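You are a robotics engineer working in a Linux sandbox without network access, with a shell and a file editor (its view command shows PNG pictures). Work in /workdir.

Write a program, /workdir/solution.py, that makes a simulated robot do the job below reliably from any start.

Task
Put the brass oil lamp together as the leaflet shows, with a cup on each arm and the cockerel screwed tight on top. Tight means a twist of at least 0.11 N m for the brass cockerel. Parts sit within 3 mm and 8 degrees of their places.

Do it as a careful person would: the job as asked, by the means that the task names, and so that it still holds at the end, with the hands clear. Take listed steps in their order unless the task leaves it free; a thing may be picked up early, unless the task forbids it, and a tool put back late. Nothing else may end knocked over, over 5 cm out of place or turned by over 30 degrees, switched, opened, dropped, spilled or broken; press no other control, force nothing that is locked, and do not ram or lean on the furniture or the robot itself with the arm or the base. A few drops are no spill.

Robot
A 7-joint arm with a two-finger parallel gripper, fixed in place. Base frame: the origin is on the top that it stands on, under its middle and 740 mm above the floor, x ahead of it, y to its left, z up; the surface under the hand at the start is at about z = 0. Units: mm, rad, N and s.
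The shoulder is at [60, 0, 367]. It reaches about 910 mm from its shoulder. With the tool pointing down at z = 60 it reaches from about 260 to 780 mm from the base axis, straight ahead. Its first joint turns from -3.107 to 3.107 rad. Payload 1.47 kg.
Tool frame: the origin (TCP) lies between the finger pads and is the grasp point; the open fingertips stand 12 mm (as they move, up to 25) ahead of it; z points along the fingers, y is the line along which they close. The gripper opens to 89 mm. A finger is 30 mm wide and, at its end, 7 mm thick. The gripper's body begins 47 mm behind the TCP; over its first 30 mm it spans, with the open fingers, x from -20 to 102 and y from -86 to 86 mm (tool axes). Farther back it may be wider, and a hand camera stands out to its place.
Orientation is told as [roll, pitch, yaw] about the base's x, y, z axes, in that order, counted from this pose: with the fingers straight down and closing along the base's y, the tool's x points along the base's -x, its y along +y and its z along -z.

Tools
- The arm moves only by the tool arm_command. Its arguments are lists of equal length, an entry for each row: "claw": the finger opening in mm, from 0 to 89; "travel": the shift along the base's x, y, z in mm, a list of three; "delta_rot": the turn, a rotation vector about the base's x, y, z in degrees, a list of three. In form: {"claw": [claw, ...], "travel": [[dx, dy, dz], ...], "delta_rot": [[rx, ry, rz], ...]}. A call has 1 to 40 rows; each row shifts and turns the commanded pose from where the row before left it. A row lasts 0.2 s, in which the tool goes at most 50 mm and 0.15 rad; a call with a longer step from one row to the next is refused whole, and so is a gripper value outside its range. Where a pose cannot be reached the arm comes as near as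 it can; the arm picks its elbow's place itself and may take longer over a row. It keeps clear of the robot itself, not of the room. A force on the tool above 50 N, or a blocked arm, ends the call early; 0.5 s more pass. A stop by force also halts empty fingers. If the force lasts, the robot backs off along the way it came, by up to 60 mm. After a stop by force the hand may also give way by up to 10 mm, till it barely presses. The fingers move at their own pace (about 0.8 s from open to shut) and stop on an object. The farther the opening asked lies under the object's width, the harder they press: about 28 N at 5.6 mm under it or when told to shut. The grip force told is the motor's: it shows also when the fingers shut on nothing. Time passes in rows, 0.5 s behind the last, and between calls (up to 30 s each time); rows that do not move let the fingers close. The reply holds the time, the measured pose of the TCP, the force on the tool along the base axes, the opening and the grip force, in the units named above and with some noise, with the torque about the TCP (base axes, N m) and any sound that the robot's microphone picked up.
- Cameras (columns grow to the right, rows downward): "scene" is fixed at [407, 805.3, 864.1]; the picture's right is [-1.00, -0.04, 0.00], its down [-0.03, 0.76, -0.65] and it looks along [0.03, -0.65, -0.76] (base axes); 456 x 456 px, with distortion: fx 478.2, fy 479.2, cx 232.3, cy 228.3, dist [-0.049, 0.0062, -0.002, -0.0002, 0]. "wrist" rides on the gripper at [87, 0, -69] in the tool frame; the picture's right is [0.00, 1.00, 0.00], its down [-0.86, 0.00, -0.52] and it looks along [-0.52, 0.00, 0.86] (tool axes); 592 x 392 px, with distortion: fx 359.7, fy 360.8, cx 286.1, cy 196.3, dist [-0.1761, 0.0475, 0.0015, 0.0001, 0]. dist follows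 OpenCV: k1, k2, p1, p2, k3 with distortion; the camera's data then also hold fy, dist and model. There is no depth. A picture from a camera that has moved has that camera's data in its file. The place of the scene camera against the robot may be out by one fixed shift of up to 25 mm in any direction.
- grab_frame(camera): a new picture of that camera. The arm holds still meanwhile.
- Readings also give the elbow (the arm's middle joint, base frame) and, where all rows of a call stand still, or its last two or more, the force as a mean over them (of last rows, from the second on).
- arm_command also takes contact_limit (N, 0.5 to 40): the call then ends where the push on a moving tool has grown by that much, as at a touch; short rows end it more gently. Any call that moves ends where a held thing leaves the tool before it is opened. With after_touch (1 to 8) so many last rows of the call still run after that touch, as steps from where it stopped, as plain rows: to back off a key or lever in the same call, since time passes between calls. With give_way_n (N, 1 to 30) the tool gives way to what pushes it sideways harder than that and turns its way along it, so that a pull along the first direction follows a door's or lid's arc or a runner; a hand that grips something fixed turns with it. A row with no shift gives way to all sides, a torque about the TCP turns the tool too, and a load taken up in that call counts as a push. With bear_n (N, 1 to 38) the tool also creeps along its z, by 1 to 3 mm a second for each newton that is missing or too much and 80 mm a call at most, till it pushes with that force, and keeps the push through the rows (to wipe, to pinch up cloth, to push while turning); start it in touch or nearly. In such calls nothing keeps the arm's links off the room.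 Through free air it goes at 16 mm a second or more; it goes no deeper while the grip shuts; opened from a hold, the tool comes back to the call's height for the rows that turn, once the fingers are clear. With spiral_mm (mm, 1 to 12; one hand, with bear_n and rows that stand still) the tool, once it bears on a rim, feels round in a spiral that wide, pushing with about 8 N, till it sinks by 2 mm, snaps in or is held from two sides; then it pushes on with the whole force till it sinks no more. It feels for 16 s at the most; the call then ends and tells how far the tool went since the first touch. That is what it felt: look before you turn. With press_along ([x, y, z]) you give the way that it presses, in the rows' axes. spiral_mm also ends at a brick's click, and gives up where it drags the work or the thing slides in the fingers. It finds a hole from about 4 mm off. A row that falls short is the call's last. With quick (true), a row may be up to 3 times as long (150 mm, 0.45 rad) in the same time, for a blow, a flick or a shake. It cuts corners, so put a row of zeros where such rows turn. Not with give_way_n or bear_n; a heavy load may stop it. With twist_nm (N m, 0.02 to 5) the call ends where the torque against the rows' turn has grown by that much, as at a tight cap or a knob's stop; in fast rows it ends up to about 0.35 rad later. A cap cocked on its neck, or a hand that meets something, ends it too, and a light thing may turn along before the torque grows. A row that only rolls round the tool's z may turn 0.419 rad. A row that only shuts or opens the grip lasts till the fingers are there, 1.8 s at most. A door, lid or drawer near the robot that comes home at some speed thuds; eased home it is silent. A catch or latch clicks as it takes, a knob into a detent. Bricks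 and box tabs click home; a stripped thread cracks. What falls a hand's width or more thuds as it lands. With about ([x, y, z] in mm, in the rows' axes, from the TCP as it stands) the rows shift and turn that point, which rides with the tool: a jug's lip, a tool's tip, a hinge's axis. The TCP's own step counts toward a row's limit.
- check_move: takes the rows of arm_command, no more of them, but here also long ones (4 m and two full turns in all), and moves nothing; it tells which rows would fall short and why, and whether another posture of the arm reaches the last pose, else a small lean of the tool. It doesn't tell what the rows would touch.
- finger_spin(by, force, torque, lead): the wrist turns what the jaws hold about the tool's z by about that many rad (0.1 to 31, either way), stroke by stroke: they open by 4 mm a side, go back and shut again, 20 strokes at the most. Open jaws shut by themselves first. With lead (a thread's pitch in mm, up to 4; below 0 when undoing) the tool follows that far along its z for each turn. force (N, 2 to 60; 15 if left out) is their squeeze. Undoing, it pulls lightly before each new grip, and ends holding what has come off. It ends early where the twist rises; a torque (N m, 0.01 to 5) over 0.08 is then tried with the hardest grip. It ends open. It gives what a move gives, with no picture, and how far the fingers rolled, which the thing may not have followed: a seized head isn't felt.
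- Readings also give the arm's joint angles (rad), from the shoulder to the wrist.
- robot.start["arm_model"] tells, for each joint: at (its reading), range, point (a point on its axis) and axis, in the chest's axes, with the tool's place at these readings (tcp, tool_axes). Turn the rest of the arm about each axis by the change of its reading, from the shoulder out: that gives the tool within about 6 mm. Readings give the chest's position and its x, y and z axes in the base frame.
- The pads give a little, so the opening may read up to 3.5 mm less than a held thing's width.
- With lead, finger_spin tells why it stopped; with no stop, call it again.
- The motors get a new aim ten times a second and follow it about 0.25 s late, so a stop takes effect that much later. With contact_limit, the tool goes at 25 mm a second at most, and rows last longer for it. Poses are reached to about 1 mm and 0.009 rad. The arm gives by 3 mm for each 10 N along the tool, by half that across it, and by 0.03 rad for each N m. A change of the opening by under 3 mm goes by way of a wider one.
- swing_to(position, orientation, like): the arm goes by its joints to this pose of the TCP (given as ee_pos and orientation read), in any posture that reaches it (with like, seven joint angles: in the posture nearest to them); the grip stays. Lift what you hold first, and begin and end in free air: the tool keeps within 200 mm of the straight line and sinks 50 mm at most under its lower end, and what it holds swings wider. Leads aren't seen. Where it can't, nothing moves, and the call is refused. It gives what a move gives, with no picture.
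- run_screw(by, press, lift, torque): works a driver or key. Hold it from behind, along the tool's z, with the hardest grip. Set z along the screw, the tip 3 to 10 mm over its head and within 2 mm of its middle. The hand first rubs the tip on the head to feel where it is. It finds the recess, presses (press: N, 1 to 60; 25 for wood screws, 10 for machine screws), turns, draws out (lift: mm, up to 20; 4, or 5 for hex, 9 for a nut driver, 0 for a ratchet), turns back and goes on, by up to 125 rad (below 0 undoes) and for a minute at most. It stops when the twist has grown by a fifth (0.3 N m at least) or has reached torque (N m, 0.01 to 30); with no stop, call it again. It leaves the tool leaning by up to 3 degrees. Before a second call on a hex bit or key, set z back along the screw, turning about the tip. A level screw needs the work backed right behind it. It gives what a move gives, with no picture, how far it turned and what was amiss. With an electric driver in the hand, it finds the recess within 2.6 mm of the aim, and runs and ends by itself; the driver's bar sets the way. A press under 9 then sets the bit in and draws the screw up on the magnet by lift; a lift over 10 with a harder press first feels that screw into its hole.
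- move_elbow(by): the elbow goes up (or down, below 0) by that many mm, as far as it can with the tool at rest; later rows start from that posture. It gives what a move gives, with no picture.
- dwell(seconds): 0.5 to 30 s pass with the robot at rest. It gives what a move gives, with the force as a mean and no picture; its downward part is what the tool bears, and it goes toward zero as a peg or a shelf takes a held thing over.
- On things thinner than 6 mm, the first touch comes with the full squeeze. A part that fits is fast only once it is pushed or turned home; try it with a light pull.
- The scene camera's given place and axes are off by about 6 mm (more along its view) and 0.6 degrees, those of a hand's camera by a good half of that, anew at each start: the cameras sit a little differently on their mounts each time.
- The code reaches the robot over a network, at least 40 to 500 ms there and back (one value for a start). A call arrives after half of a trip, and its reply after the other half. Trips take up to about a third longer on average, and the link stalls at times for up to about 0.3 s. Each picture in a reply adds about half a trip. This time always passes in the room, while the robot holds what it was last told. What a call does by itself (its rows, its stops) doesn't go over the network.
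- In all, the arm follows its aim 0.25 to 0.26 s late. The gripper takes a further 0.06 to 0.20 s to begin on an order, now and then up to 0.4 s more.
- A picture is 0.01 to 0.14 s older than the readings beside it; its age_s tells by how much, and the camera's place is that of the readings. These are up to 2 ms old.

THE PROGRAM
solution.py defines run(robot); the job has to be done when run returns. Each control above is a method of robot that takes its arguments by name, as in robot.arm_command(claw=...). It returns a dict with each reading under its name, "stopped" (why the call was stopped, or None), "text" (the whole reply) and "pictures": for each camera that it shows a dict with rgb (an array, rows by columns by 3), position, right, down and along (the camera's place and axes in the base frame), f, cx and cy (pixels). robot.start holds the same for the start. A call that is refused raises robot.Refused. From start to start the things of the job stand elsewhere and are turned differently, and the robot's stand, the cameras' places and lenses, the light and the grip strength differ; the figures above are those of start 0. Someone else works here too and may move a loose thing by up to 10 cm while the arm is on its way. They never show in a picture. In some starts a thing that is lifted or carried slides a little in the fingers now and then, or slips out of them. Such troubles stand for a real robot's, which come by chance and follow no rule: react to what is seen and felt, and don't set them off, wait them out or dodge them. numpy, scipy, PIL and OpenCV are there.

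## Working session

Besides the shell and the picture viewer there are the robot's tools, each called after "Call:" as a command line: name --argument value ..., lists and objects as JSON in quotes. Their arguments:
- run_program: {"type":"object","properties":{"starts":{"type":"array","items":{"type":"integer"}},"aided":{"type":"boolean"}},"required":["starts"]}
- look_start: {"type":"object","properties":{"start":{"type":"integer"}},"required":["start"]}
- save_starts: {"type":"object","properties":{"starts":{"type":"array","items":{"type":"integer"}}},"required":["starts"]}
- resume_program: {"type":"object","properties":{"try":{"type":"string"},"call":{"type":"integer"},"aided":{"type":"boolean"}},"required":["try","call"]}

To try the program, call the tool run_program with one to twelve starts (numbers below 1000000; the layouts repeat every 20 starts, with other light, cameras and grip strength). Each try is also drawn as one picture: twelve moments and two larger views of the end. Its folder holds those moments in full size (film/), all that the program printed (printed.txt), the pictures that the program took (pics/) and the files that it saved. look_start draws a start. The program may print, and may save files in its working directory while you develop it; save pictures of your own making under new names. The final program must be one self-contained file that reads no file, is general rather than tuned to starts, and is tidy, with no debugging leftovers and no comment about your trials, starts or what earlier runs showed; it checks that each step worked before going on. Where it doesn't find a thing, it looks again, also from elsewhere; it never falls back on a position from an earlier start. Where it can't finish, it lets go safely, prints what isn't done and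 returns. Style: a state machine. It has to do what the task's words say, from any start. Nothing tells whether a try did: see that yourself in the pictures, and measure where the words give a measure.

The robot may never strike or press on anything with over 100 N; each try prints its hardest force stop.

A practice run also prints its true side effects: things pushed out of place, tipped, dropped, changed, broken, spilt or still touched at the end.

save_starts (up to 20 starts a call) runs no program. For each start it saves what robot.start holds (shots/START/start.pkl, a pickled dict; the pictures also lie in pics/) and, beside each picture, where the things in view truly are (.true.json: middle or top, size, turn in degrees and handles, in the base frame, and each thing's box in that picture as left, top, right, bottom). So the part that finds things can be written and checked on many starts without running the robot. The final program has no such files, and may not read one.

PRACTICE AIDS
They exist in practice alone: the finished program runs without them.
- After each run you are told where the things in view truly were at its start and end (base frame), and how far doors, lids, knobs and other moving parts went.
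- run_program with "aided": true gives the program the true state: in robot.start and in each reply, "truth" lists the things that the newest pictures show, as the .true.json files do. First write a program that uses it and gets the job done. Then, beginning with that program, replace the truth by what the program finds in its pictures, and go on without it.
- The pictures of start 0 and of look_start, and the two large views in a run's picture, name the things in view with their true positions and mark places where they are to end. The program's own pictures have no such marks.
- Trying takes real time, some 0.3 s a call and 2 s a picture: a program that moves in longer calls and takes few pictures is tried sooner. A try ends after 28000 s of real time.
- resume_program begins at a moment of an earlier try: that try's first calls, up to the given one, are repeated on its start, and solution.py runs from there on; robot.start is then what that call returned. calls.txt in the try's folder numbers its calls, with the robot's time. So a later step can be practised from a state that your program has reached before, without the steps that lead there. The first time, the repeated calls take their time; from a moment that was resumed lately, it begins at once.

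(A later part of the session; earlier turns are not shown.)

```bash
cd /workdir && cut -c1-170 runs/014_start14/log.txt | sed -n '10,100p'; echo; cut -c1-170 runs/014_start13/log.txt | sed -n '/PRACTICE/,$p' | head -50
```

```text
[13]   guess cup [671.13 439.84   0.01] 0.0 0.76 [0.75] [262.]
[13]   guess cockerel [ 337.23 -130.97   -0.03] 0.0 0.74 [0.86] [267.]
[13]   guess branch [222.93 -23.65  -0.01] 0.0 0.59 [0.77] [989.]
[13] CHOOSE  21.0
[13] CALIBRATE  21.0
[21] [ 0.26  2.67  0.33 -0.12 -0.02  0.19] foot [318.54 202.07]; pan [635.23 239.07]; column [488.44  76.82]; cup [514.49 300.25]; cup [524.99 155.14]; bead [391.12  14.2
[21]   sees foot [0.02] [461.] [2.02 1.49 0.3 ] 2.4
[21] SEARCH  59.6
[28]   guess foot [319.1  261.51  -0.  ] 0.0 0.89 [0.9] [1018.]
[28] CHOOSE  82.2
[28] CALIBRATE  82.2
[37] [-0.33  3.32  0.27 -0.04  0.06  0.12] pan [635.66 240.19]; column [488.82  76.65]; cup [514.46 300.55]; cup [525.37 155.28]; bead [391.61  14.15]; cup [672.43 444.03
[37]   sees foot [0.94] [449.] [-0.01  0.42 -0.38] 0.1
[37] CHOOSE  99.4
[37] MEASURE pan 99.4
[41] [0.98] [636.1  238.87   0.16] 0.0
[41] PICK pan 118.7
[43]   sees pan [0.95] [734.] [-0.46  0.23  0.27] 0.6
[43] [635.88 238.98   0.21] (26, 40) heading [-256.   40.] True [0.16 0.93 0.02 1.46 0.84 1.   0.94]
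[45] None [0.48 0.04 0.56]
[46]   sees pan [0.62] [842.] [-0.3   0.56  0.04] 0.2
[47] width 26.0 28.4 [-1.3, -0.4, 0.2] [0.01, 0.0, 0.02]
[50] in hand 26.0 [-0.  0.  0.] [-0. -0. -0.] 0.67
[50] CARRY pan 131.1
[52] over [319.01 261.39  40.  ] 26.0 -180.0 [0.55 0.23 0.   1.99 0.34 1.55 0.43]
[53] in hand 26.0 [-0.  0.  0.] [-0. -0. -0.] 0.53
[53]   sees foot [0.68] [153.] [ 5.29 -0.37 -1.16] 5.3
[53] PUT_DOWN pan 135.8
[56] in hand 26.0 [-0.  0.  0.] [-0. -0. -0.] 0.68
[61] CHOOSE pan 150.7
[61] SEARCH pan 150.7
[68]   guess foot [319.06 261.31  -0.16] 0.0 0.89 [0.93] [1014.]
[68] CHOOSE pan 163.4
[68] MEASURE pan 163.4
[72] [0.97] [636.68 239.98   0.06] 0.0
[72] PICK pan 174.9
[74]   sees pan [0.99] [729.] [-0.15 -1.41 -0.21] 0.7
[74] [636.55 239.57   0.02] (26, 40) heading [-74.  40.] True [ 0.64  1.07 -0.04  1.18 -0.66  1.24 -0.9 ]
[76] None [-0.6   1.12  0.66]
[77]   sees pan [0.85] [877.] [ 0.19 -1.01 -0.48] 0.3
[78] width 26.1 27.5 [-0.7, -0.2, 0.3] [-0.02, 0.02, -0.01]
[81] in hand 4.4 [  6.09 -22.23  -5.69] [3.9 1.  0. ] 0.21
[81] CARRY pan 187.1
[82] SLIPPED [635.5 247.   84.1] stopped: the held thing left the tool; the commanded pose is
[82] DROPPED pan 190.2
[82] SEARCH pan 190.2
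[90]   guess pan [639.71 240.29   0.13] 0.0 0.91 [0.97] [2036.]
[90]   guess cup [514.09 300.04  -0.01] 0.0 0.84 [0.87] [349.]
[90]   guess cup [492.46 305.86   8.62] 47.0 0.77 [0.72] [327.]
[90]   guess cup [512.66 299.56  52.87] 176.0 0.74 [0.56] [359.]
[90]   guess cup [525.27 155.01   0.31] 0.0 0.78 [0.74] [277.]
[90]   guess cup [514.71 134.52  13.71] 59.0 0.78 [0.67] [267.]
[90]   guess cup [525.26 159.55  51.08] 171.0 0.73 [0.54] [284.]
[90] CHOOSE pan 203.0
[90] MEASURE pan 203.0
[94] [0.97] [638.9  240.18   0.04] 0.0
[94] PICK pan 215.6
[96]   sees pan [1.] [730.] [ 0.43 -1.08 -0.04] 0.6
[96] [639.01 239.84   0.1 ] (26, 40) heading [-74.  40.] True [ 0.65  1.08 -0.04  1.17 -0.65  1.24 -0.9 ]
[98] None [ 0.29 -0.24  0.96]
[99]   sees pan [0.81] [898.] [ 0.19 -0.87 -0.28] 0.1
[100] width 25.8 28.1 [-1.4, -0.2, 0.4] [-0.02, 0.0, -0.02]
[103] in hand 25.8 [-0.  0.  0.] [-0. -0.  0.] 0.69
[103] CARRY pan 228.1
[105] over [319.06 261.31  40.  ] 25.8 -120.0 [ 0.81  0.32  0.07  1.84 -0.13  1.67 -0.13]
[106] in hand 25.8 [-0.  0.  0.] [-0. -0.  0.] 0.55
[106]   sees foot [0.82] [136.] [ 1.06  1.92 -0.04] 2.0
[106] LOWER pan 233.0
[109]   None [  0.44  -0.57 157.69] [0.1, 0.5, -2.4]
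[110]   None [ -0.56   0.63 118.29] [1.2, -0.1, -2.7]
[111]   None [ 0.44 -0.07 78.69] [-3.0, 0.8, -2.5]
[112]   None [ 0.14  0.23 37.89] [-0.4, -0.6, -3.2]
[113]   None [-0.06  0.33  5.39] [-0.7, -1.0, -2.7]
[114]   stopped in row 6:  [-0.16  0.13  0.39] [-0.3, -0.1, -3.3]
[114] RELEASE pan 250.8
[117] VERIFY pan 258.2
[121] lamp [0.74] [319.73 261.82  -0.15] [ 0.67  0.52 -0.  ]
[121] pan [0.99] [-0.04 -0.02 39.61] [-0.06 -0.15 -1.07]
[121] CHOOSE pan 262.5
[121] MEASURE column 262.5
[125] [0.9] [487.92  76.72   0.08] 0.1
[125] PICK column 272.0
[127]   sees column [0.95] [329.] [ 0.03 -0.55 -0.38] 0.1
[127] [487.98  76.72  -0.03] (28, 40) heading [-93.  40.] True [ 0.45  0.51  0.01  2.05 -0.68  1.1  -0.56]
[129] None [ 0.18  0.   -0.77]
[130]   sees column [0.89] [378.] [-0.2  -0.71 -0.18] 0.2
[131] width 27.3 27.7 [-1.3, -0.3, 0.9] [0.03, 0.04, -0.01]
[134] in hand 27.3 [ 0. -0.  0.] [ 0. -0. -0.] 0.57
[134] CARRY column 284.5
[138] PRACTICE DROP [486.9  57.8  59.3]
[138] DROPPED column 294.6

[72] PRACTICE DROP [625.8 249.7  60.7]
[72] DROPPED column 172.0
[73] SEARCH column 172.8
[80]   guess column [654.72 236.    19.37] 95.0 0.79 [0.8] [445.]
[80]   guess column [654.75 236.01  19.42] 95.0 0.79 [0.8] [444.]
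[80] CHOOSE column 184.9
[80] MEASURE column 184.9
[86] [0.89] [654.71 236.49  19.02] 94.9
[86] PICK column 199.7
[88]   sees column [0.9] [397.] [ 0.8  -0.37 -1.92] 1.1
[88] [654.85 236.39  18.89] (38, -55) heading [-17.  40.] True [ 0.54  0.73 -0.07  1.86 -1.5   0.44 -0.98]
[90] None [-0.44  0.31 -1.45]
[91]   sees column [0.96] [342.] [ 1.4  -0.09 -2.36] 2.1
[92] width 36.3 27.9 [0.5, 0.0, 0.4] [-0.02, -0.01, -0.02]
[95] in hand 36.3 [ 0. -0.  0.] [-0. -0.  0.] 0.66
[95] CARRY column 213.5
[97] over [515.26  57.78  62.  ] 36.3 -240.0 [ 0.68  0.12 -0.14  2.31 -1.12  1.12  2.33]
[98] in hand 36.3 [0.   0.09 0.01] [ 0.3 -0.  -0. ] 0.58
[98]   sees foot [0.] [0.] [0. 0. 0.] 0.0
[98] PUT_DOWN column 221.1
[101] in hand 36.3 [0.   0.16 0.41] [ 0.3 -0.  -0. ] 0.59
[106] CHOOSE column 235.2
[106] SEARCH column 235.2
[113]   guess cup [444.51 188.97  -0.06] 0.0 0.82 [0.8] [233.]
[113]   guess cup [440.07 192.11  44.74] 177.0 0.72 [0.48] [260.]
[113]   guess cup [423.66 192.85   7.74] 45.0 0.7 [0.49] [261.]
[113]   guess bead [361.43 105.52  -0.05] 0.0 0.81 [0.79] [253.]
[136] SURVEY column 293.1
[149] leaflet [609.38 -24.2 ] 6
[149]   guess bead [360.77 105.13   0.01] 0.0 0.83 [0.85] [330.]
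[149]   guess bead [374.55 117.93  14.16] 80.0 0.73 [0.44] [272.]
[149]   guess column [477.74 286.12  -0.03] 0.0 0.82 [0.87] [574.]
[149]   guess column [478.45 285.06  61.04] 179.0 0.81 [0.65] [580.]
[149]   guess cup [478.21 291.58  38.  ] 177.0 0.74 [0.35] [410.]
[149]   guess cup [477.3  288.78  -0.24] 0.0 0.73 [0.46] [395.]
[149]   guess cup [491.84 305.48   6.32] 61.0 0.7 [0.46] [394.]
[149]   guess cup [444.17 188.7    0.1 ] 0.0 0.81 [0.88] [424.]
[149]   guess cup [435.83 188.8   51.01] 167.0 0.74 [0.65] [496.]
[149]   guess cup [734.46 436.98  -0.03] 0.0 0.8 [0.8] [206.]
[149]   guess cup [744.1  464.39  11.29] 63.0 0.77 [0.76] [224.]
[149]   guess cup [740.   443.46  37.25] 165.0 0.72 [0.49] [213.]
[149]   guess cockerel [ 420.16 -111.19   -0.05] 0.0 0.78 [0.81] [332.]
[149]   guess cockerel [ 420.16 -111.22   -0.04] 0.0 0.78 [0.82] [332.]
[149]   guess cup [506.91 384.99   0.02] 0.0 0.78 [0.66] [326.]
[149]   guess cup [518.85 407.42   9.85] 53.0 0.74 [0.75] [315.]
[149]   guess cup [509.95 391.35  42.75] 174.0 0.72 [0.58] [327.]
[149]   guess branch [ -57.08 -305.08    0.  ] 0.0 0.53 [0.24] [143.]
[149]   guess branch [273.73 -19.92   0.02] 0.0 0.61 [0.78] [1131.]
[149]   guess branch [273.73 -19.92   0.02] 0.0 0.61 [0.79] [1130.]
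[149]   guess foot [  36.22 -341.64    0.  ] 0.0 0.55 [0.08] [186.]
```

```bash
cd /workdir && wc -l src/*.py && cat dev/build.sh && cat src/a_shapes.py
```

```text
  247 src/a_shapes.py
  434 src/b_vision.py
  359 src/c_arm.py
  639 src/d_job.py
 1679 total
#!/bin/bash
# build.sh [final|extra.py]: joins src/*.py into solution.py; dev builds keep the "#dbg" lines and record every call in rec.pkl
cd /workdir; cat src/[a-z]_*.py > dev/sol.py
if [ "$1" = final ]; then grep -v '#dbg' dev/sol.py > solution.py; else cat dev/sol.py dev/recorder.py ${1:+dev/$1} > solution.py; fi
python3 -c "import ast;ast.parse(open('/workdir/solution.py').read())"
"""Assembles the brass oil lamp: pan, column, branch and bead go down the rod of the foot,
the cockerel is screwed on top, and a cup goes on each arm.

Parts are found and measured by fitting their outlines in the hand camera's pictures.
Lengths are in mm, angles in rad; a pose is a 4 x 4 matrix in the base frame.
"""
import itertools
from collections import Counter
from contextlib import suppress
from copy import copy
from enum import Enum

import cv2
import numpy as np
from scipy.sparse.csgraph import dijkstra
from scipy.spatial import cKDTree
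from scipy.spatial.transform import Rotation

UP = np.array([0.0, 0.0, 1.0])
FINGERS_DOWN = np.diag([-1.0, 1.0, -1.0])
deg = np.radians


class Trouble(Exception):
    """A step did not go as planned."""


class Slipped(Exception):
    """The part is no longer between the fingers."""


class NoWay(Trouble):
    """The arm has no clear way to where it should go."""


# ---------------------------------------------------------------- geometry

def pose(position=(0, 0, 0), turn=(0, 0, 0)):
    T = np.eye(4)
    T[:3, :3] = Rotation.from_rotvec(turn).as_matrix()
    T[:3, 3] = position
    return T


def spin(angle):
    return pose(turn=angle * UP)


def toppled(angle):
    return pose(turn=(angle, 0, 0))


def raised(T, height):
    return pose(height * UP) @ T


def apply(T, points):
    return np.asarray(points) @ T[:3, :3].T + T[:3, 3]


def inverse(T):
    return np.linalg.inv(T)


def turn_between(A, B):
    """The rotation vector, in base axes, that takes the axes of A to those of B."""
    return Rotation.from_matrix(B[..., :3, :3] @ np.swapaxes(A[..., :3, :3], -1, -2)).as_rotvec()


def norm(v):
    return np.linalg.norm(v, axis=-1)


def wrap(angle):
    return (angle + np.pi) % (2 * np.pi) - np.pi


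def bearing(v):
    return np.arctan2(v[1], v[0])


def lean(T):
    """How far the z axis of T is from the vertical."""
    return np.arccos(np.clip(T[2, 2], -1, 1))


def tool_pose(position, heading, tilt):
    """Fingers down, then swung forward by tilt; a positive tilt brings the camera lower."""
    T = pose(position) @ spin(heading) @ pose(turn=(0, -tilt, 0))
    T[:3, :3] = T[:3, :3] @ FINGERS_DOWN
    return T


def heading_of(T):
    return bearing(T[:2, 1]) - np.pi / 2


def tilt_of(T):
    return np.arctan2(-T[2, 0], -T[2, 2])


def grid(*axes):
    return np.array(list(itertools.product(*axes)), float)


# ---------------------------------------------------------------- shapes, as lists of convex pieces

def turned(profile, sides=32, x=0.0):
    a = np.arange(sides) * 2 * np.pi / sides
    rings = [np.c_[x + r * np.cos(a), r * np.sin(a), np.full(sides, z)] for r, z in profile]
    return [np.vstack(pair) for pair in zip(rings, rings[1:])]


def tube(path, radius):
    a = np.arange(10) * 2 * np.pi / 10
    along = np.gradient(np.array(path, float), axis=0)
    along /= norm(along)[:, None]
    rings = [np.c_[x - dz * radius * np.cos(a), radius * np.sin(a), z + dx * radius * np.cos(a)]
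             for (x, z), (dx, dz) in zip(path, along)]
    return [np.vstack(pair) for pair in zip(rings, rings[1:])]


def plate(corners, half):
    return np.array([(x, y, z) for y in (-half, half) for x, z in corners], float)


ROD_TOP = 205.0
PEG_RADIUS, PEG_FOOT, PEG_TOP = 64.0, 10.0, 21.5
ARM_ANGLES = np.arange(3) * 2 * np.pi / 3
BRANCH_ARM = (tube([(13, 12), (22, 17.5), (30, 17.5), (45, 6), (60, 5)], 3.8)
              + turned([(8.5, 1.5), (12.2, 9), (12.2, PEG_FOOT), (3.7, PEG_FOOT), (3.7, PEG_TOP)],
                       20, PEG_RADIUS))
SHAPES = {
    "foot": turned([(62.1, 0), (62.3, 3.5), (56, 5), (55.4, 9.3), (50, 9.7), (42.8, 19.4), (30, 24), (16.5, 31.6),
                    (14.4, 35), (18.2, 40), (3.8, 40), (3.8, 202.5), (2.5, ROD_TOP)], 48),
    "pan": turned([(47, 0), (55, 3.5), (61.3, 12.1), (68.1, 13.4), (68.1, 14.3), (60, 14), (52, 5), (44, 3), (13, 3),
                   (13, 22)], 48),
    "column": turned([(16.2, 0), (16.3, 3.5), (10.5, 6.6), (18, 15.5), (19, 20.6), (16.1, 27.7), (11.1, 35.4),
                      (8.8, 52), (13.4, 54.8), (9.8, 58.2), (14.1, 62), (14.1, 66)]),
    "branch": turned([(13.7, 0), (13.7, 26)]) + [apply(spin(a), p) for a in ARM_ANGLES for p in BRANCH_ARM],
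    "bead": turned([(14.1, 0), (14.1, 2.6), (8.8, 5.9), (15.2, 13), (17, 17.6), (15.6, 22), (8.3, 29.4), (14, 33.3),
                    (14.1, 36)]),
    "cockerel": turned([(14.8, 0), (14.8, 14.8), (12.5, 17.6), (3, 22)]) + [plate(p, 4.9) for p in (
        [(-3.8, 22), (4.1, 22), (4.3, 27.5), (-4.1, 27.5)],
        [(-4.1, 27.5), (4.3, 27.5), (11.9, 31.6), (16.2, 38.3), (-1, 42.5), (-14.3, 33)],
        [(16.2, 38.3), (16.3, 50.4), (5.5, 45.5), (-1, 42.5)],
        [(-1, 42.5), (-8.1, 46.5), (-20.5, 42), (-14.3, 33)],
        [(-8.1, 46.5), (-20.5, 42), (-26.7, 56.8), (-18.7, 64.7), (-12.9, 62.3)],
        [(16.3, 50.4), (23.8, 58.4), (18.9, 64.1), (11.9, 67.5), (9.8, 61.3), (5.5, 45.5)])],
    "cup": turned([(11.9, 0), (11.8, 13.6), (18.8, 18.3), (21.7, 23.9), (23.1, 34)]),
}
PARTS = ["foot", "pan", "column", "branch", "bead", "cockerel", "cup", "cup", "cup"]
SEAT = {"pan": 40.0, "column": 62.0, "branch": 128.0, "bead": 154.0, "cockerel": 199.0}
# The turns that make a part look different, and how far it leans in the ways that it can lie after a fall.
SPINS = {"branch": deg(np.arange(0, 120, 12)), "cockerel": deg(np.arange(0, 360, 15))}
RESTS = {"column": deg([96, 180]), "bead": deg([80]), "cockerel": deg([101, -101]), "cup": deg([68, 180])}
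WAVY = {"pan": 1.3}
LEAFLET_WIDTH, LEAFLET_DEPTH, LEAFLET_HEIGHT = 424.0, 175.0, 265.0


def skin(pieces, spacing):
    """Points about so far apart all over a shape."""
    points = []
    for piece in pieces:
        half = len(piece) // 2
        loops = [np.vstack([np.linspace(a, b, int(norm(piece - np.roll(piece, 1, 0))[1:half].max() / spacing) + 2)
                            for a, b in zip(loop, np.roll(loop, -1, 0))]) for loop in (piece[:half], piece[half:])]
        points.append(np.linspace(*loops, int(norm(loops[0] - loops[1]).max() / spacing) + 2).reshape(-1, 3))
    points = np.vstack(points)
    return points[np.unique(np.round(points / spacing), axis=0, return_index=True)[1]]


SKINS = {kind: skin(pieces, 6.0) for kind, pieces in SHAPES.items()}


class Thing:
    """A part and where it is: on the "table", in the "hand" or on the "lamp"."""

    def __init__(self, kind, T, where="table", pieces=None):
        self.kind, self.T, self.where = kind, T, where
        self.pieces = pieces or SHAPES[kind]
        points = np.vstack(SHAPES[kind])
        self.radius, self.height = norm(points[:, :2]).max(), points[:, 2].max()

    def at(self, T):
        return Thing(self.kind, T, self.where, self.pieces)

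    @property
    def position(self):
        return self.T[:3, 3]

    @property
    def middle(self):
        return apply(self.T, (0, 0, min(self.height / 2, 34)))

    @property
    def corners(self):
        return apply(self.T, np.vstack(self.pieces))

    @property
    def upright(self):
        return lean(self.T) < 0.3

    @property
    def spins(self):
        return SPINS.get(self.kind, [0.0]) if abs(self.T[2, 2]) > 0.9 else SPINS["cockerel"]

    def spun(self, angle):
        """Turned about the vertical through its middle."""
        return self.at(pose(self.middle) @ spin(angle) @ pose(-self.middle) @ self.T)

    def settle(self):
        """Rests it on the table, quite upright if it nearly is."""
        if self.upright:
            self.T = pose(self.position) @ spin(bearing(self.T[:2, 0]))
        self.T = raised(self.T, -self.corners[:, 2].min())
        return self


def fingertip(opening):
    """How far the fingertips stand ahead of the TCP."""
    return np.sqrt(66.0 ** 2 - (opening / 2 - 5.5) ** 2) - 41.0


def finger_boxes(opening):
    """Pads, their backs and the knuckles, as (low corner, high corner) in the tool frame."""
    y, z = opening / 2, fingertip(opening)
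    one = np.array([[(-15, y, z - 49), (15, y + 7, z)],
                    [(-9, y + 7, z - 49), (9, y + 14, z - 6)],
                    [(-14, y + 2, z - 62), (14, y + 24, z - 40)]])
    return np.vstack([one, np.sort(one * [1, -1, 1], axis=1)])


def body_boxes(opening):
    """Links, housing, counterweight, camera with its stalk, and wrist."""
    y, z = 50 + 0.42 * opening, fingertip(opening) - 64
    return np.array([[(-8, -y, -85), (8, -opening / 2, z)], [(-8, opening / 2, -85), (8, y, z)],
                     [(-25, -52, -90), (25, 52, -49)], [(-35, -50, -151), (35, 50, -90)],
                     [(-54, -18, -119), (-30, 18, -83)],
                     [(73, -14, -100), (101, 14, -65)], [(73, -14, -95), (110, 14, -78)],
                     [(30, -6, -130), (80, 6, -90)], [(-40, -45, -295), (40, 45, -151)]], float)


def box_corners(boxes):
    return boxes[:, grid((0, 1), (0, 1), (0, 1)).astype(int), np.arange(3)]
```

```bash
cd /workdir && cat src/b_vision.py
```

```text
# ---------------------------------------------------------------- pictures

class View:
    """An undistorted picture with its camera's pose and maps of what looks like brass or paper."""

    def __init__(self, picture, tool=None, opening=0.0, offset=0.0):
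        height, width = picture["rgb"].shape[:2]
        self.size = np.array([width * 1.2, height * 1.2]).astype(int)
        self.f, self.centre = picture["f"], self.size / 2
        lens = np.array([[self.f, 0, picture["cx"]], [0, picture.get("fy", self.f), picture["cy"]], [0, 0, 1]])
        ideal = np.array([[self.f, 0, self.centre[0]], [0, self.f, self.centre[1]], [0, 0, 1]])
        u, v = cv2.initUndistortRectifyMap(lens, np.array(picture.get("dist", np.zeros(5)), float), None, ideal,
                                           tuple(self.size.tolist()), cv2.CV_32FC1)
        rgb = cv2.remap(picture["rgb"].astype(np.float32), u, v, cv2.INTER_CUBIC,
                        borderMode=cv2.BORDER_REPLICATE).clip(0, 255)
        self.inside = (u > 1) & (v > 1) & (u < width - 2) & (v < height - 2)
        self.tone = np.sqrt(rgb)
        logs = np.log(cv2.GaussianBlur(rgb, (0, 0), 0.7) + 6)
        self.red, self.yellow = logs[..., 0] - logs[..., 1], logs[..., 1] - logs[..., 2]
        around = cv2.medianBlur((self.yellow.clip(0, 0.38) * 600).astype(np.uint8), 61) / 600
        glint = ((rgb[..., 0] - 215) / 25).clip(0, 1) * ((rgb[..., 0] - rgb[..., 2]) / 40 + 0.4).clip(0, 1)
        self.brass = np.maximum(((self.yellow - 0.36 - 0.42 * around) / 0.16 + 0.5).clip(0, 1),
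                                glint).astype(np.float32)
        axes = Rotation.from_matrix(np.c_[picture["right"], picture["down"], picture["along"]])
        self.stated = self.T = pose(np.array(picture["position"]) - offset, axes.as_rotvec())
        self.tool, self.opening = tool, opening

    def project(self, points):
        local = (points - self.T[:3, 3]) @ self.T[:3, :3]
        return local[..., :2] / np.maximum(local[..., 2:], 5.0) * self.f + self.centre

    def on_level(self, pixels, z):
        """Where the rays through these pixels meet the height z; far away if they do not."""
        pixels = np.reshape(pixels, (-1, 2))
        rays = np.c_[(pixels - self.centre) / self.f, np.ones(len(pixels))] @ self.T[:3, :3].T
        return self.T[:3, 3] + rays * ((z - self.T[2, 3]) / np.minimum(rays[:, 2:], -1e-3))

    def scale(self, point):
        """Pixels to the mm at a point."""
        return self.f / max((point - self.T[:3, 3]) @ self.T[:3, 2], 5.0)

    def shows(self, point):
        return bool(sample(self.inside, self.project(point)[None])[0] > 0.5) and self.scale(point) < 8

    def mask(self, shapes, grow=0):
        """The pixels covered by (pieces, pose) pairs."""
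        covered = np.zeros(self.size[::-1], np.uint8)
        for pieces, T in shapes:
            for piece in pieces:
                points = apply(T, piece)
                if ((points - self.T[:3, 3]) @ self.T[:3, 2]).min() > 10:
                    fill(covered, self.project(points))
        return cv2.dilate(covered, disc(grow)) > 0

    def fingers(self, grow):
        shapes = [] if self.tool is None else [(box_corners(finger_boxes(self.opening)), self.tool)]
        return self.mask(shapes, grow)


def disc(radius):
    return cv2.getStructuringElement(cv2.MORPH_ELLIPSE, (2 * int(radius) + 1,) * 2)


def fill(canvas, pixels):
    cv2.fillConvexPoly(canvas, cv2.convexHull(np.round(pixels * 16).astype(np.int32)), 1, shift=4)


def sample(image, pixels):
    pixels = np.asarray(pixels, np.float32)
    lines = pixels if pixels.ndim == 3 else pixels[None]
    values = cv2.remap(image.astype(np.float32, copy=False), lines[..., 0], lines[..., 1], cv2.INTER_LINEAR)
    return values if pixels.ndim == 3 else values[0]


def outline(view, thing):
    """Points of a part, in its own frame, that lie on its outline, and the outline's normals there."""
    fine = 3
    hulls = []
    for piece in thing.pieces:
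        pixels = view.project(apply(thing.T, piece))
        order = cv2.convexHull(pixels.astype(np.float32), returnPoints=False)[:, 0]
        hulls.append((piece[order], pixels[order]))
    every = np.vstack([pixels for _, pixels in hulls])
    low, high = np.maximum(every.min(0), 0) - 4, np.minimum(every.max(0), view.size) + 4
    if (high - low).min() < 9 or np.abs(every).max() > 5000:
        return np.zeros((0, 3)), np.zeros((0, 2))
    covered = np.zeros(((high - low) * fine).astype(int)[::-1], np.uint8)
    for _, pixels in hulls:
        fill(covered, (pixels - low) * fine)
    points, normals = [], []
    for corners, pixels in hulls:
        sides = np.roll(pixels, -1, 0) - pixels
        lengths = norm(sides) + 1e-9
        ends = np.r_[0, np.cumsum(lengths)]
        steps = np.arange(1.0, ends[-1], 2.0)
        side = np.searchsorted(ends, steps) - 1
        share = ((steps - ends[side]) / lengths[side])[:, None]
        normal = sides[side, ::-1] * [1, -1] / lengths[side, None]
        at = pixels[side] + sides[side] * share
        free = ((at > 0) & (at < view.size)).all(1)
        for out in (0.7, 2.5):
            u, v = np.round((at + out * normal - low) * fine).astype(int).clip(0, np.array(covered.shape[::-1]) - 1).T
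            free &= covered[v, u] == 0
        points.append((corners[side] * (1 - share) + np.roll(corners, -1, 0)[side] * share)[free])
        normals.append(normal[free])
    return np.vstack(points), np.vstack(normals)


def find_edges(view, pixels, normals, reach):
    """Along each normal: how far off the step from brass to background is, and whether there is one."""
    steps = np.arange(-reach - 4, reach + 4.01, 0.5)
    lines = pixels[:, None] + steps[None, :, None] * normals[:, None]
    tone = sample(view.tone, lines)
    kernel = np.r_[np.ones(7) / 7, 0, 0, -np.ones(6) / 6].astype(np.float32)
    drop = cv2.filter2D(sample(view.brass, lines), -1, kernel[None], borderType=cv2.BORDER_REPLICATE)
    slope = np.zeros_like(drop)
    slope[:, 1:-1] = norm(tone[:, 2:] - tone[:, :-2])
    peak = (slope >= np.roll(slope, 1, 1)) & (slope > np.roll(slope, -1, 1)) & (np.abs(steps) <= reach)
    merit = peak * drop.clip(0) * slope / (slope + 0.7) * (1 - 0.3 * (steps / reach) ** 2)
    rows, best = np.arange(len(pixels)), merit.argmax(1).clip(1, len(steps) - 2)
    left, top, right = (slope[rows, best + k] for k in (-1, 0, 1))
    between = 0.25 * (left - right) / np.minimum(left - 2 * top + right, -1e-3)
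    return steps[best] + between.clip(-0.5, 0.5), merit[rows, best] > 0.1


def nudged(T, change, pivot):
    """T shifted, and turned about a point."""
    return pose(pivot + change[:3], change[3:]) @ pose(-pivot) @ T


class Eye:
    """Measures parts in the hand camera's pictures, and that camera's error on its mount."""

    def __init__(self):
        self.error = np.zeros(6)
        self.calibrated = False

    def correct(self, view, error=None):
        error = self.error if error is None else error
        if view.tool is not None:
            view.T = view.stated @ pose(error[:3], error[3:])
        return view

    def blocked(self, view, others):
        """Pixels that tell nothing: outside the picture, or on other parts."""
        return (cv2.dilate((~view.inside).astype(np.uint8), disc(5)) > 0) | view.mask(
            [(t.pieces, t.T) for t in others], 3 if self.calibrated else 6)

    def fit(self, things, views, spread, others=(), reach=6.0, calibrate=False):
        """Moves things onto their outlines in the views. spread is how far each may be off, as shifts and
        turns. Returns the share of each outline that met an edge, and its length."""
        count = len(things)
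        sigma = np.r_[np.tile(spread, count), np.repeat((4.0, 0.006) if calibrate else (1e-6, 1e-9), 3)]
        starts, mount = [t.T.copy() for t in things], self.error.copy()
        pivots = [t.middle for t in things]
        x = np.zeros(len(sigma))
        pairs = []
        for view in views:
            self.correct(view)
            fingers = view.fingers(5 if self.calibrated else 14)
            for k, thing in enumerate(things):
                rest = [t for t in dict.fromkeys([*things, *others]) if t is not thing]
                pairs.append((k, view, self.blocked(view, rest) | fingers))

        def misses(k, view, points, edges, normals, own, error):
            self.correct(view, mount + error)
            seen = view.project(apply(nudged(starts[k], own, pivots[k]), points))
            return ((seen - edges) * normals).sum(1)

        for wide in (1.0, 0.6, 0.3, 0.0, 0.0):
            blocks, met, length = [], np.zeros(count), np.zeros(count)
            for k, view, blocked in pairs:
                self.correct(view)
                points, normals = outline(view, things[k])
                if len(points) < 8:
                    continue
                pixels = view.project(apply(things[k].T, points))
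                usable = sample(blocked, pixels) == 0
                if usable.sum() < 8:
                    continue
                points, normals, pixels = points[usable], normals[usable], pixels[usable]
                scale = view.scale(things[k].middle)
                wavy = WAVY.get(things[k].kind, 0) * scale
                off, found = find_edges(view, pixels, normals, max(2.5, wide * reach * scale) + wavy)
                met[k] += (found & (np.abs(off) < 0.9 + 0.3 * scale + wavy)).sum()
                length[k] += len(off)
                if found.sum() < 6:
                    continue
                data = (k, view, points[found], (pixels + off[:, None] * normals)[found], normals[found])
                columns = np.r_[6 * k:6 * k + 6, len(x) - 6:len(x)]
                now = misses(*data, *np.split(x[columns], 2))
                slopes = np.zeros((len(now), 12))
                for j in range(12 if calibrate else 6):
                    slopes[:, j] = (misses(*data, *np.split(x[columns] + 1e-4 * np.eye(12)[j], 2)) - now) / 1e-4
                blocks.append((columns, slopes * sigma[columns], now, max(0.7, wide * reach * scale / 2), 0.6 + wavy))
            step = np.zeros(len(x))
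            for narrow in (1.0, 0.7, 0.5, 0.35):
                H, g = np.eye(len(x)), x / sigma
                for columns, J, now, soft, noise in blocks:
                    left = now + J @ step[columns]
                    weight = min(1.5, 75 / len(now)) / noise ** 2 / (1 + (left / max(noise, soft * narrow)) ** 2)
                    H[np.ix_(columns, columns)] += J.T @ (J * weight[:, None])
                    g[columns] += J.T @ (weight * now)
                step = -np.linalg.solve(H, g)
            x += step * sigma
            self.error = mount + x[-6:]
            for k, thing in enumerate(things):
                thing.T = nudged(starts[k], x[6 * k:6 * k + 6], pivots[k])
        for view in views:
            self.correct(view)
        return met / np.maximum(length, 1), length

    def sees(self, thing, view, others, within=3.0):
        """Whether a picture shows a thing where it is thought to be."""
        trial = thing.at(thing.T)
        share, length = self.fit([trial], [view], (3, 3, 1, 0.002, 0.002, 0.03), others, reach=3)
        sight = thing.middle - view.T[:3, 3]
        aside = norm(np.cross(trial.middle - thing.middle, sight / norm(sight)))
        dbg("  sees", thing.kind, share, length, trial.position - thing.position, round(aside, 1))  #dbg
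        return share[0] > 0.35 and length[0] > 20 and aside < within


class Likeness:
    """The edges that a part shows when it is first gripped, by which a later slide in the fingers is measured."""

    def __init__(self, thing, view):
        slope = self.slopes(view)
        strength = norm(slope)
        rows, columns = np.nonzero(view.mask([(thing.pieces, thing.T)], 2) & view.inside & ~view.fingers(3)
                                   & (strength > 0.6))
        pixels, normals = np.c_[columns, rows], slope[rows, columns] / strength[rows, columns, None]
        crest = strength[rows, columns] >= np.maximum(*(sample(strength, pixels + s * normals) for s in (-1, 1)))
        chosen = np.random.default_rng(0).permutation(np.flatnonzero(crest))[:500]
        pixels, self.normals = pixels[chosen], normals[chosen]
        surface = apply(inverse(view.T) @ thing.T, skin(thing.pieces, 1.0))
        nearest = cKDTree(surface[:, :2] / surface[:, 2:] * view.f + view.centre).query(pixels, 12)[1]
        rays = np.c_[(pixels - view.centre) / view.f, np.ones(len(pixels))]
        self.points = apply(inverse(view.tool) @ view.T, rays * surface[nearest, 2].min(1, keepdims=True))
        self.pivot = self.points.mean(0)
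        self.grip, self.turns = inverse(view.tool) @ thing.T, thing.kind in SPINS

    @staticmethod
    def slopes(view, blur=0.9):
        tone = cv2.GaussianBlur(view.tone, (0, 0), blur)
        both = np.stack([cv2.Sobel(tone, -1, *d, scale=1 / 8) for d in ((1, 0), (0, 1))], -1)
        return both[..., 0, :] + both[..., 1, :] + both[..., 2, :]

    def slide(self, view):
        """The part's move in the tool frame since it was gripped.
        Between the pads it can shift across and along the line of sight, pitch, and turn on its own axis."""
        eye = apply(inverse(view.tool), view.T[:3, 3]) * [1, 0, 1]
        along = (self.pivot * [1, 0, 1] - eye) / norm(self.pivot * [1, 0, 1] - eye)
        axes = np.array([np.cross((0, 1, 0), along), along])

        def moves(trials):
            pitch, own = np.tile(np.eye(4), (2, len(trials), 1, 1))
            pitch[:, :3, :3] = Rotation.from_rotvec(np.outer(trials[:, 2], (0, 1, 0))).as_matrix()
            pitch[:, :3, 3] = self.pivot + trials[:, :2] @ axes - pitch[:, :3, :3] @ self.pivot
            own[:, :3, :3] = Rotation.from_rotvec(np.outer(trials[:, 3], UP)).as_matrix()
            return pitch @ self.grip @ own @ inverse(self.grip)

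        def match(trials, blur):
            slope = self.slopes(view, blur)
            slope /= norm(slope)[..., None] + 0.15
            scores = []
            for M in np.array_split(view.tool @ moves(trials), len(trials) // 500 + 1):
                found = sample(slope, view.project(self.points @ M[:, :3, :3].transpose(0, 2, 1) + M[:, None, :3, 3]))
                scores.append(((found * self.normals).sum(-1) ** 4).mean(1))
            return np.concatenate(scores)

        turns = np.arange(-2, 3) if self.turns else np.zeros(1)
        trials = grid(np.arange(-20, 20.1, 0.8), np.arange(-21, 21.1, 3), deg(np.arange(-16, 16.1, 2)), [0])
        unmoved = grid([0], [0], [0], 0.08 * turns)
        seeds = np.vstack([unmoved, trials[np.argsort(-match(trials, 2.0))[:8]]])
        for step in ((0.4, 1.2, 0.014, 0.025), (0.15, 0.4, 0.005, 0.008)):
            trials = (seeds[:, None] + grid(*[range(-2, 3)] * 3, turns) * step).reshape(-1, 4)
            scores = match(trials, 0.9).reshape(len(seeds), -1)
            seeds = trials.reshape(len(seeds), -1, 4)[np.arange(len(seeds)), scores.argmax(1)]
        scores = scores.max(1)
        scores[:len(unmoved)] *= 1.1
        self.score = scores.max()  #dbg
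        return moves(seeds)[scores.argmax()]


# ---------------------------------------------------------------- finding things

def brass_spots(view, ignore):
    """The middles of brass patches, as (place at half a cup's height, radius)."""
    brass = (view.brass > 0.5) & (view.red < 0.55) & (view.red > 0.0) & view.inside & ~ignore
    depth = cv2.distanceTransform(cv2.morphologyEx(brass.astype(np.uint8), cv2.MORPH_CLOSE, disc(2)), cv2.DIST_L2, 5)
    depth = cv2.GaussianBlur(depth, (0, 0), 1.0)
    pixels = np.argwhere((depth > 1.8) & (depth >= cv2.dilate(depth, disc(6))))[:, ::-1]
    spots = [(p, depth[v, u] / view.scale(p)) for (u, v), p in zip(pixels, view.on_level(pixels, 17.0))]
    return [(p, r) for p, r in spots if 4 < r < 85 and norm(p[:2]) < 1050]


def work_centre(start):
    """The middle of the brass on the table, as the first pictures show it, at a handy distance from the robot."""
    places = []
    for picture in start["pictures"].values():
        view = View(picture)
        plain = (view.brass < 0.2).astype(np.float32)
        wood = cv2.blur(view.red * plain, (31, 31)) > 0.15 * cv2.blur(plain, (31, 31))
        places += [p for p, _ in brass_spots(view, ~wood)]
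    centre = np.median(places, 0)[:2] if len(places) > 2 else np.array(start["ee_pos"][:2])
    return np.r_[centre * np.clip(norm(centre), 380, 520) / norm(centre), 0]


def overlap(view, maps, thing, slack):
    """How well a part's silhouette covers brass and is ringed by none, at its best shift within slack.
    Returns that match, the share of the silhouette in sight, and the shift on the table."""
    middle = thing.middle
    scale = view.scale(middle)
    pieces = [view.project(apply(thing.T, p)) for p in thing.pieces]
    ring, slack = int(max(3, 6 * scale)), int(slack * scale) + 1
    every = np.vstack(pieces)
    low = np.floor(np.maximum(every.min(0), -30)).astype(int) - ring - 1
    size = np.ceil(np.minimum(every.max(0), view.size + 30)).astype(int) + ring + 2 - low
    body = np.zeros(size[::-1], np.uint8)
    for pixels in pieces:
        fill(body, pixels - low)
    halo = (cv2.dilate(body, disc(ring)) - body).astype(np.float32)
    body = body.astype(np.float32)
    shift = np.float32([[1, 0, slack - low[0]], [0, 1, slack - low[1]]])
    known, brass = (cv2.warpAffine(image, shift, tuple((size + 2 * slack).tolist())) for image in maps)
    seen, hit, spill = (cv2.matchTemplate(image, stencil, cv2.TM_CCORR)
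                        for image, stencil in ((known, body), (brass, body), (brass, halo)))
    match = hit / (seen + 1.5 * spill + 0.05 * body.sum())
    v, u = np.unravel_index(match.argmax(), match.shape)
    moved = view.on_level(view.project(middle) + [u - slack, v - slack], middle[2])[0] - middle
    return match[v, u], seen[v, u] / body.sum(), moved


def best_pose(sights, trials, slack):
    """Of some trial poses of a part, the one that the views bear out best, shifted into place, and its match."""
    best = (0.0, trials[0])
    for trial in trials:
        results = [(*overlap(view, maps, trial, slack), view.scale(trial.middle)) for view, maps in sights]
        results = [(match, moved, share ** 3 * scale ** 2) for match, share, moved, scale in results if share > 0.55]
        if results:
            match, moved, weight = (np.array(column) for column in zip(*results))
            score = match @ weight / weight.sum()
            if score > best[0]:
                best = (score, trial.at(pose(np.average(moved, 0, weight * (match + 1e-6) ** 2)) @ trial.T))
    return best


def guess_parts(views, unknowns, models):
    """Where parts may be that stand or lie like these models, as (match, part), best first."""
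    spots = sorted((s for view, unknown in zip(views, unknowns) for s in brass_spots(view, unknown)),
                   key=lambda s: -s[1])
    seeds = []
    for place, radius in spots:
        if all(norm(place - other) > max(16, size) for other, size in seeds):
            seeds.append((place, radius))
    sights = [(view, ((~unknown).astype(np.float32), view.brass * ~unknown)) for view, unknown in zip(views, unknowns)]
    guesses = []
    for place, radius in seeds[:50]:
        near = sorted((s for s in sights if s[0].shows(place) and sample(s[1][0], [s[0].project(place)])[0]),
                      key=lambda s: -s[0].scale(place))[:4]
        if not near or np.mean([sample(cv2.blur(brass, (9, 9)), [v.project(place)]) for v, (_, brass) in near]) < 0.3:
            continue
        for model in models:
            if (radius > 30) == (model.kind in ("foot", "pan")):
                there = model.at(pose((place - model.middle) * [1, 1, 0]) @ model.T)
                score, trial = best_pose(near[:2], [there.spun(a) for a in model.spins], 14 + radius / 4)
                if score > 0.35:
                    guesses.append(best_pose(near, [trial], 8))
    return sorted((g for g in guesses if g[0] > 0.45), key=lambda g: -g[0])


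def find_clutter(views, unknowns, around):
    """Points over whatever lies on the table in a colour that is neither wood nor brass."""
    cells = grid(np.arange(-800, 801, 15), np.arange(-800, 801, 15), [20]) + around * [1, 1, 0]
    wood = np.median([view.red[~unknown][::20].mean() for view, unknown in zip(views, unknowns)])
    odd, seen = np.zeros(len(cells)), np.zeros(len(cells))
    for view, unknown in zip(views, unknowns):
        pixels = view.project(cells)
        known = sample(~unknown, pixels)
        odd += known * ((sample(view.red, pixels) > wood + 0.3) | (sample(view.red, pixels) < -0.15))
        seen += known
    return cells[odd > 0.5 * seen + 0.2] + 30 * UP


def woodiness(view):
    """A hue that is higher for the table's wood than for paper, and the pixels where it can be read."""
    hue = cv2.GaussianBlur(view.red - 0.5 * view.yellow, (0, 0), 1.5)
    plain = view.inside & (view.brass < 0.3) & ~view.fingers(14)
    return hue, plain


def find_leaflet(views, around):
    """The pose of the leaflet's lower edge (x along it, y towards its back)."""
    cell, cells = 10.0, 171
    ticks = (np.arange(cells) - cells // 2) * cell
    floor = np.stack(np.meshgrid(ticks, ticks), -1) + around[:2]
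    maps = [woodiness(view) for view in views]
    level = np.percentile(np.concatenate([hue[plain][::7] for hue, plain in maps]), 85) - 0.07

    def paper_at(z):
        total, count = np.zeros((cells, cells)), np.full((cells, cells), 0.3)
        for view, (hue, plain) in zip(views, maps):
            pixels = view.project(np.dstack([floor, np.full((cells, cells), z)]))
            seen = sample(plain, pixels)
            total += seen * ((level - sample(hue, pixels)) / 0.03).clip(-1, 1)
            count += seen
        return (total / count).astype(np.float32)

    half, slope = LEAFLET_WIDTH / 2, LEAFLET_DEPTH / LEAFLET_HEIGHT
    across = np.linspace(-half + 12, half - 12, 9)
    groups = [(1.0, [(x, z * slope + 10, z) for x in across for z in (0, 50, 130)]),
              (-0.6, [(x, y, 0) for x in across for y in (-10, -40)]),
              (-0.5, [(s * (half + x), y, 0) for s in (-1, 1) for x in (12, 35) for y in (5, 25)])]
    layers = {z: paper_at(z) for z in (0, 50, 130)}
    best = (-np.inf, None)
    for angle in deg(np.arange(0, 360, 2)):
        score = np.zeros((cells, cells), np.float32)
        for weight, points in groups:
            for x, y, z in apply(spin(angle), points):
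                shift = np.float32([[1, 0, -x / cell], [0, 1, -y / cell]])
                score += weight / len(points) * cv2.warpAffine(layers[round(z)], shift, (cells, cells))
        score[(floor - around[:2]) @ spin(angle)[:2, 1] < 0] = -np.inf
        v, u = np.unravel_index(score.argmax(), score.shape)
        if score[v, u] > best[0]:
            best = (score[v, u], pose((*floor[v, u], 0)) @ spin(angle))
    return best[1]


def leaflet_sheet(leaflet, margin):
    x = LEAFLET_WIDTH / 2 + margin
    return [np.array([(s * x, y, z) for s in (-1, 1)
                      for y, z in ((0, 0), (LEAFLET_DEPTH, LEAFLET_HEIGHT), (LEAFLET_DEPTH, 0))])], leaflet
```

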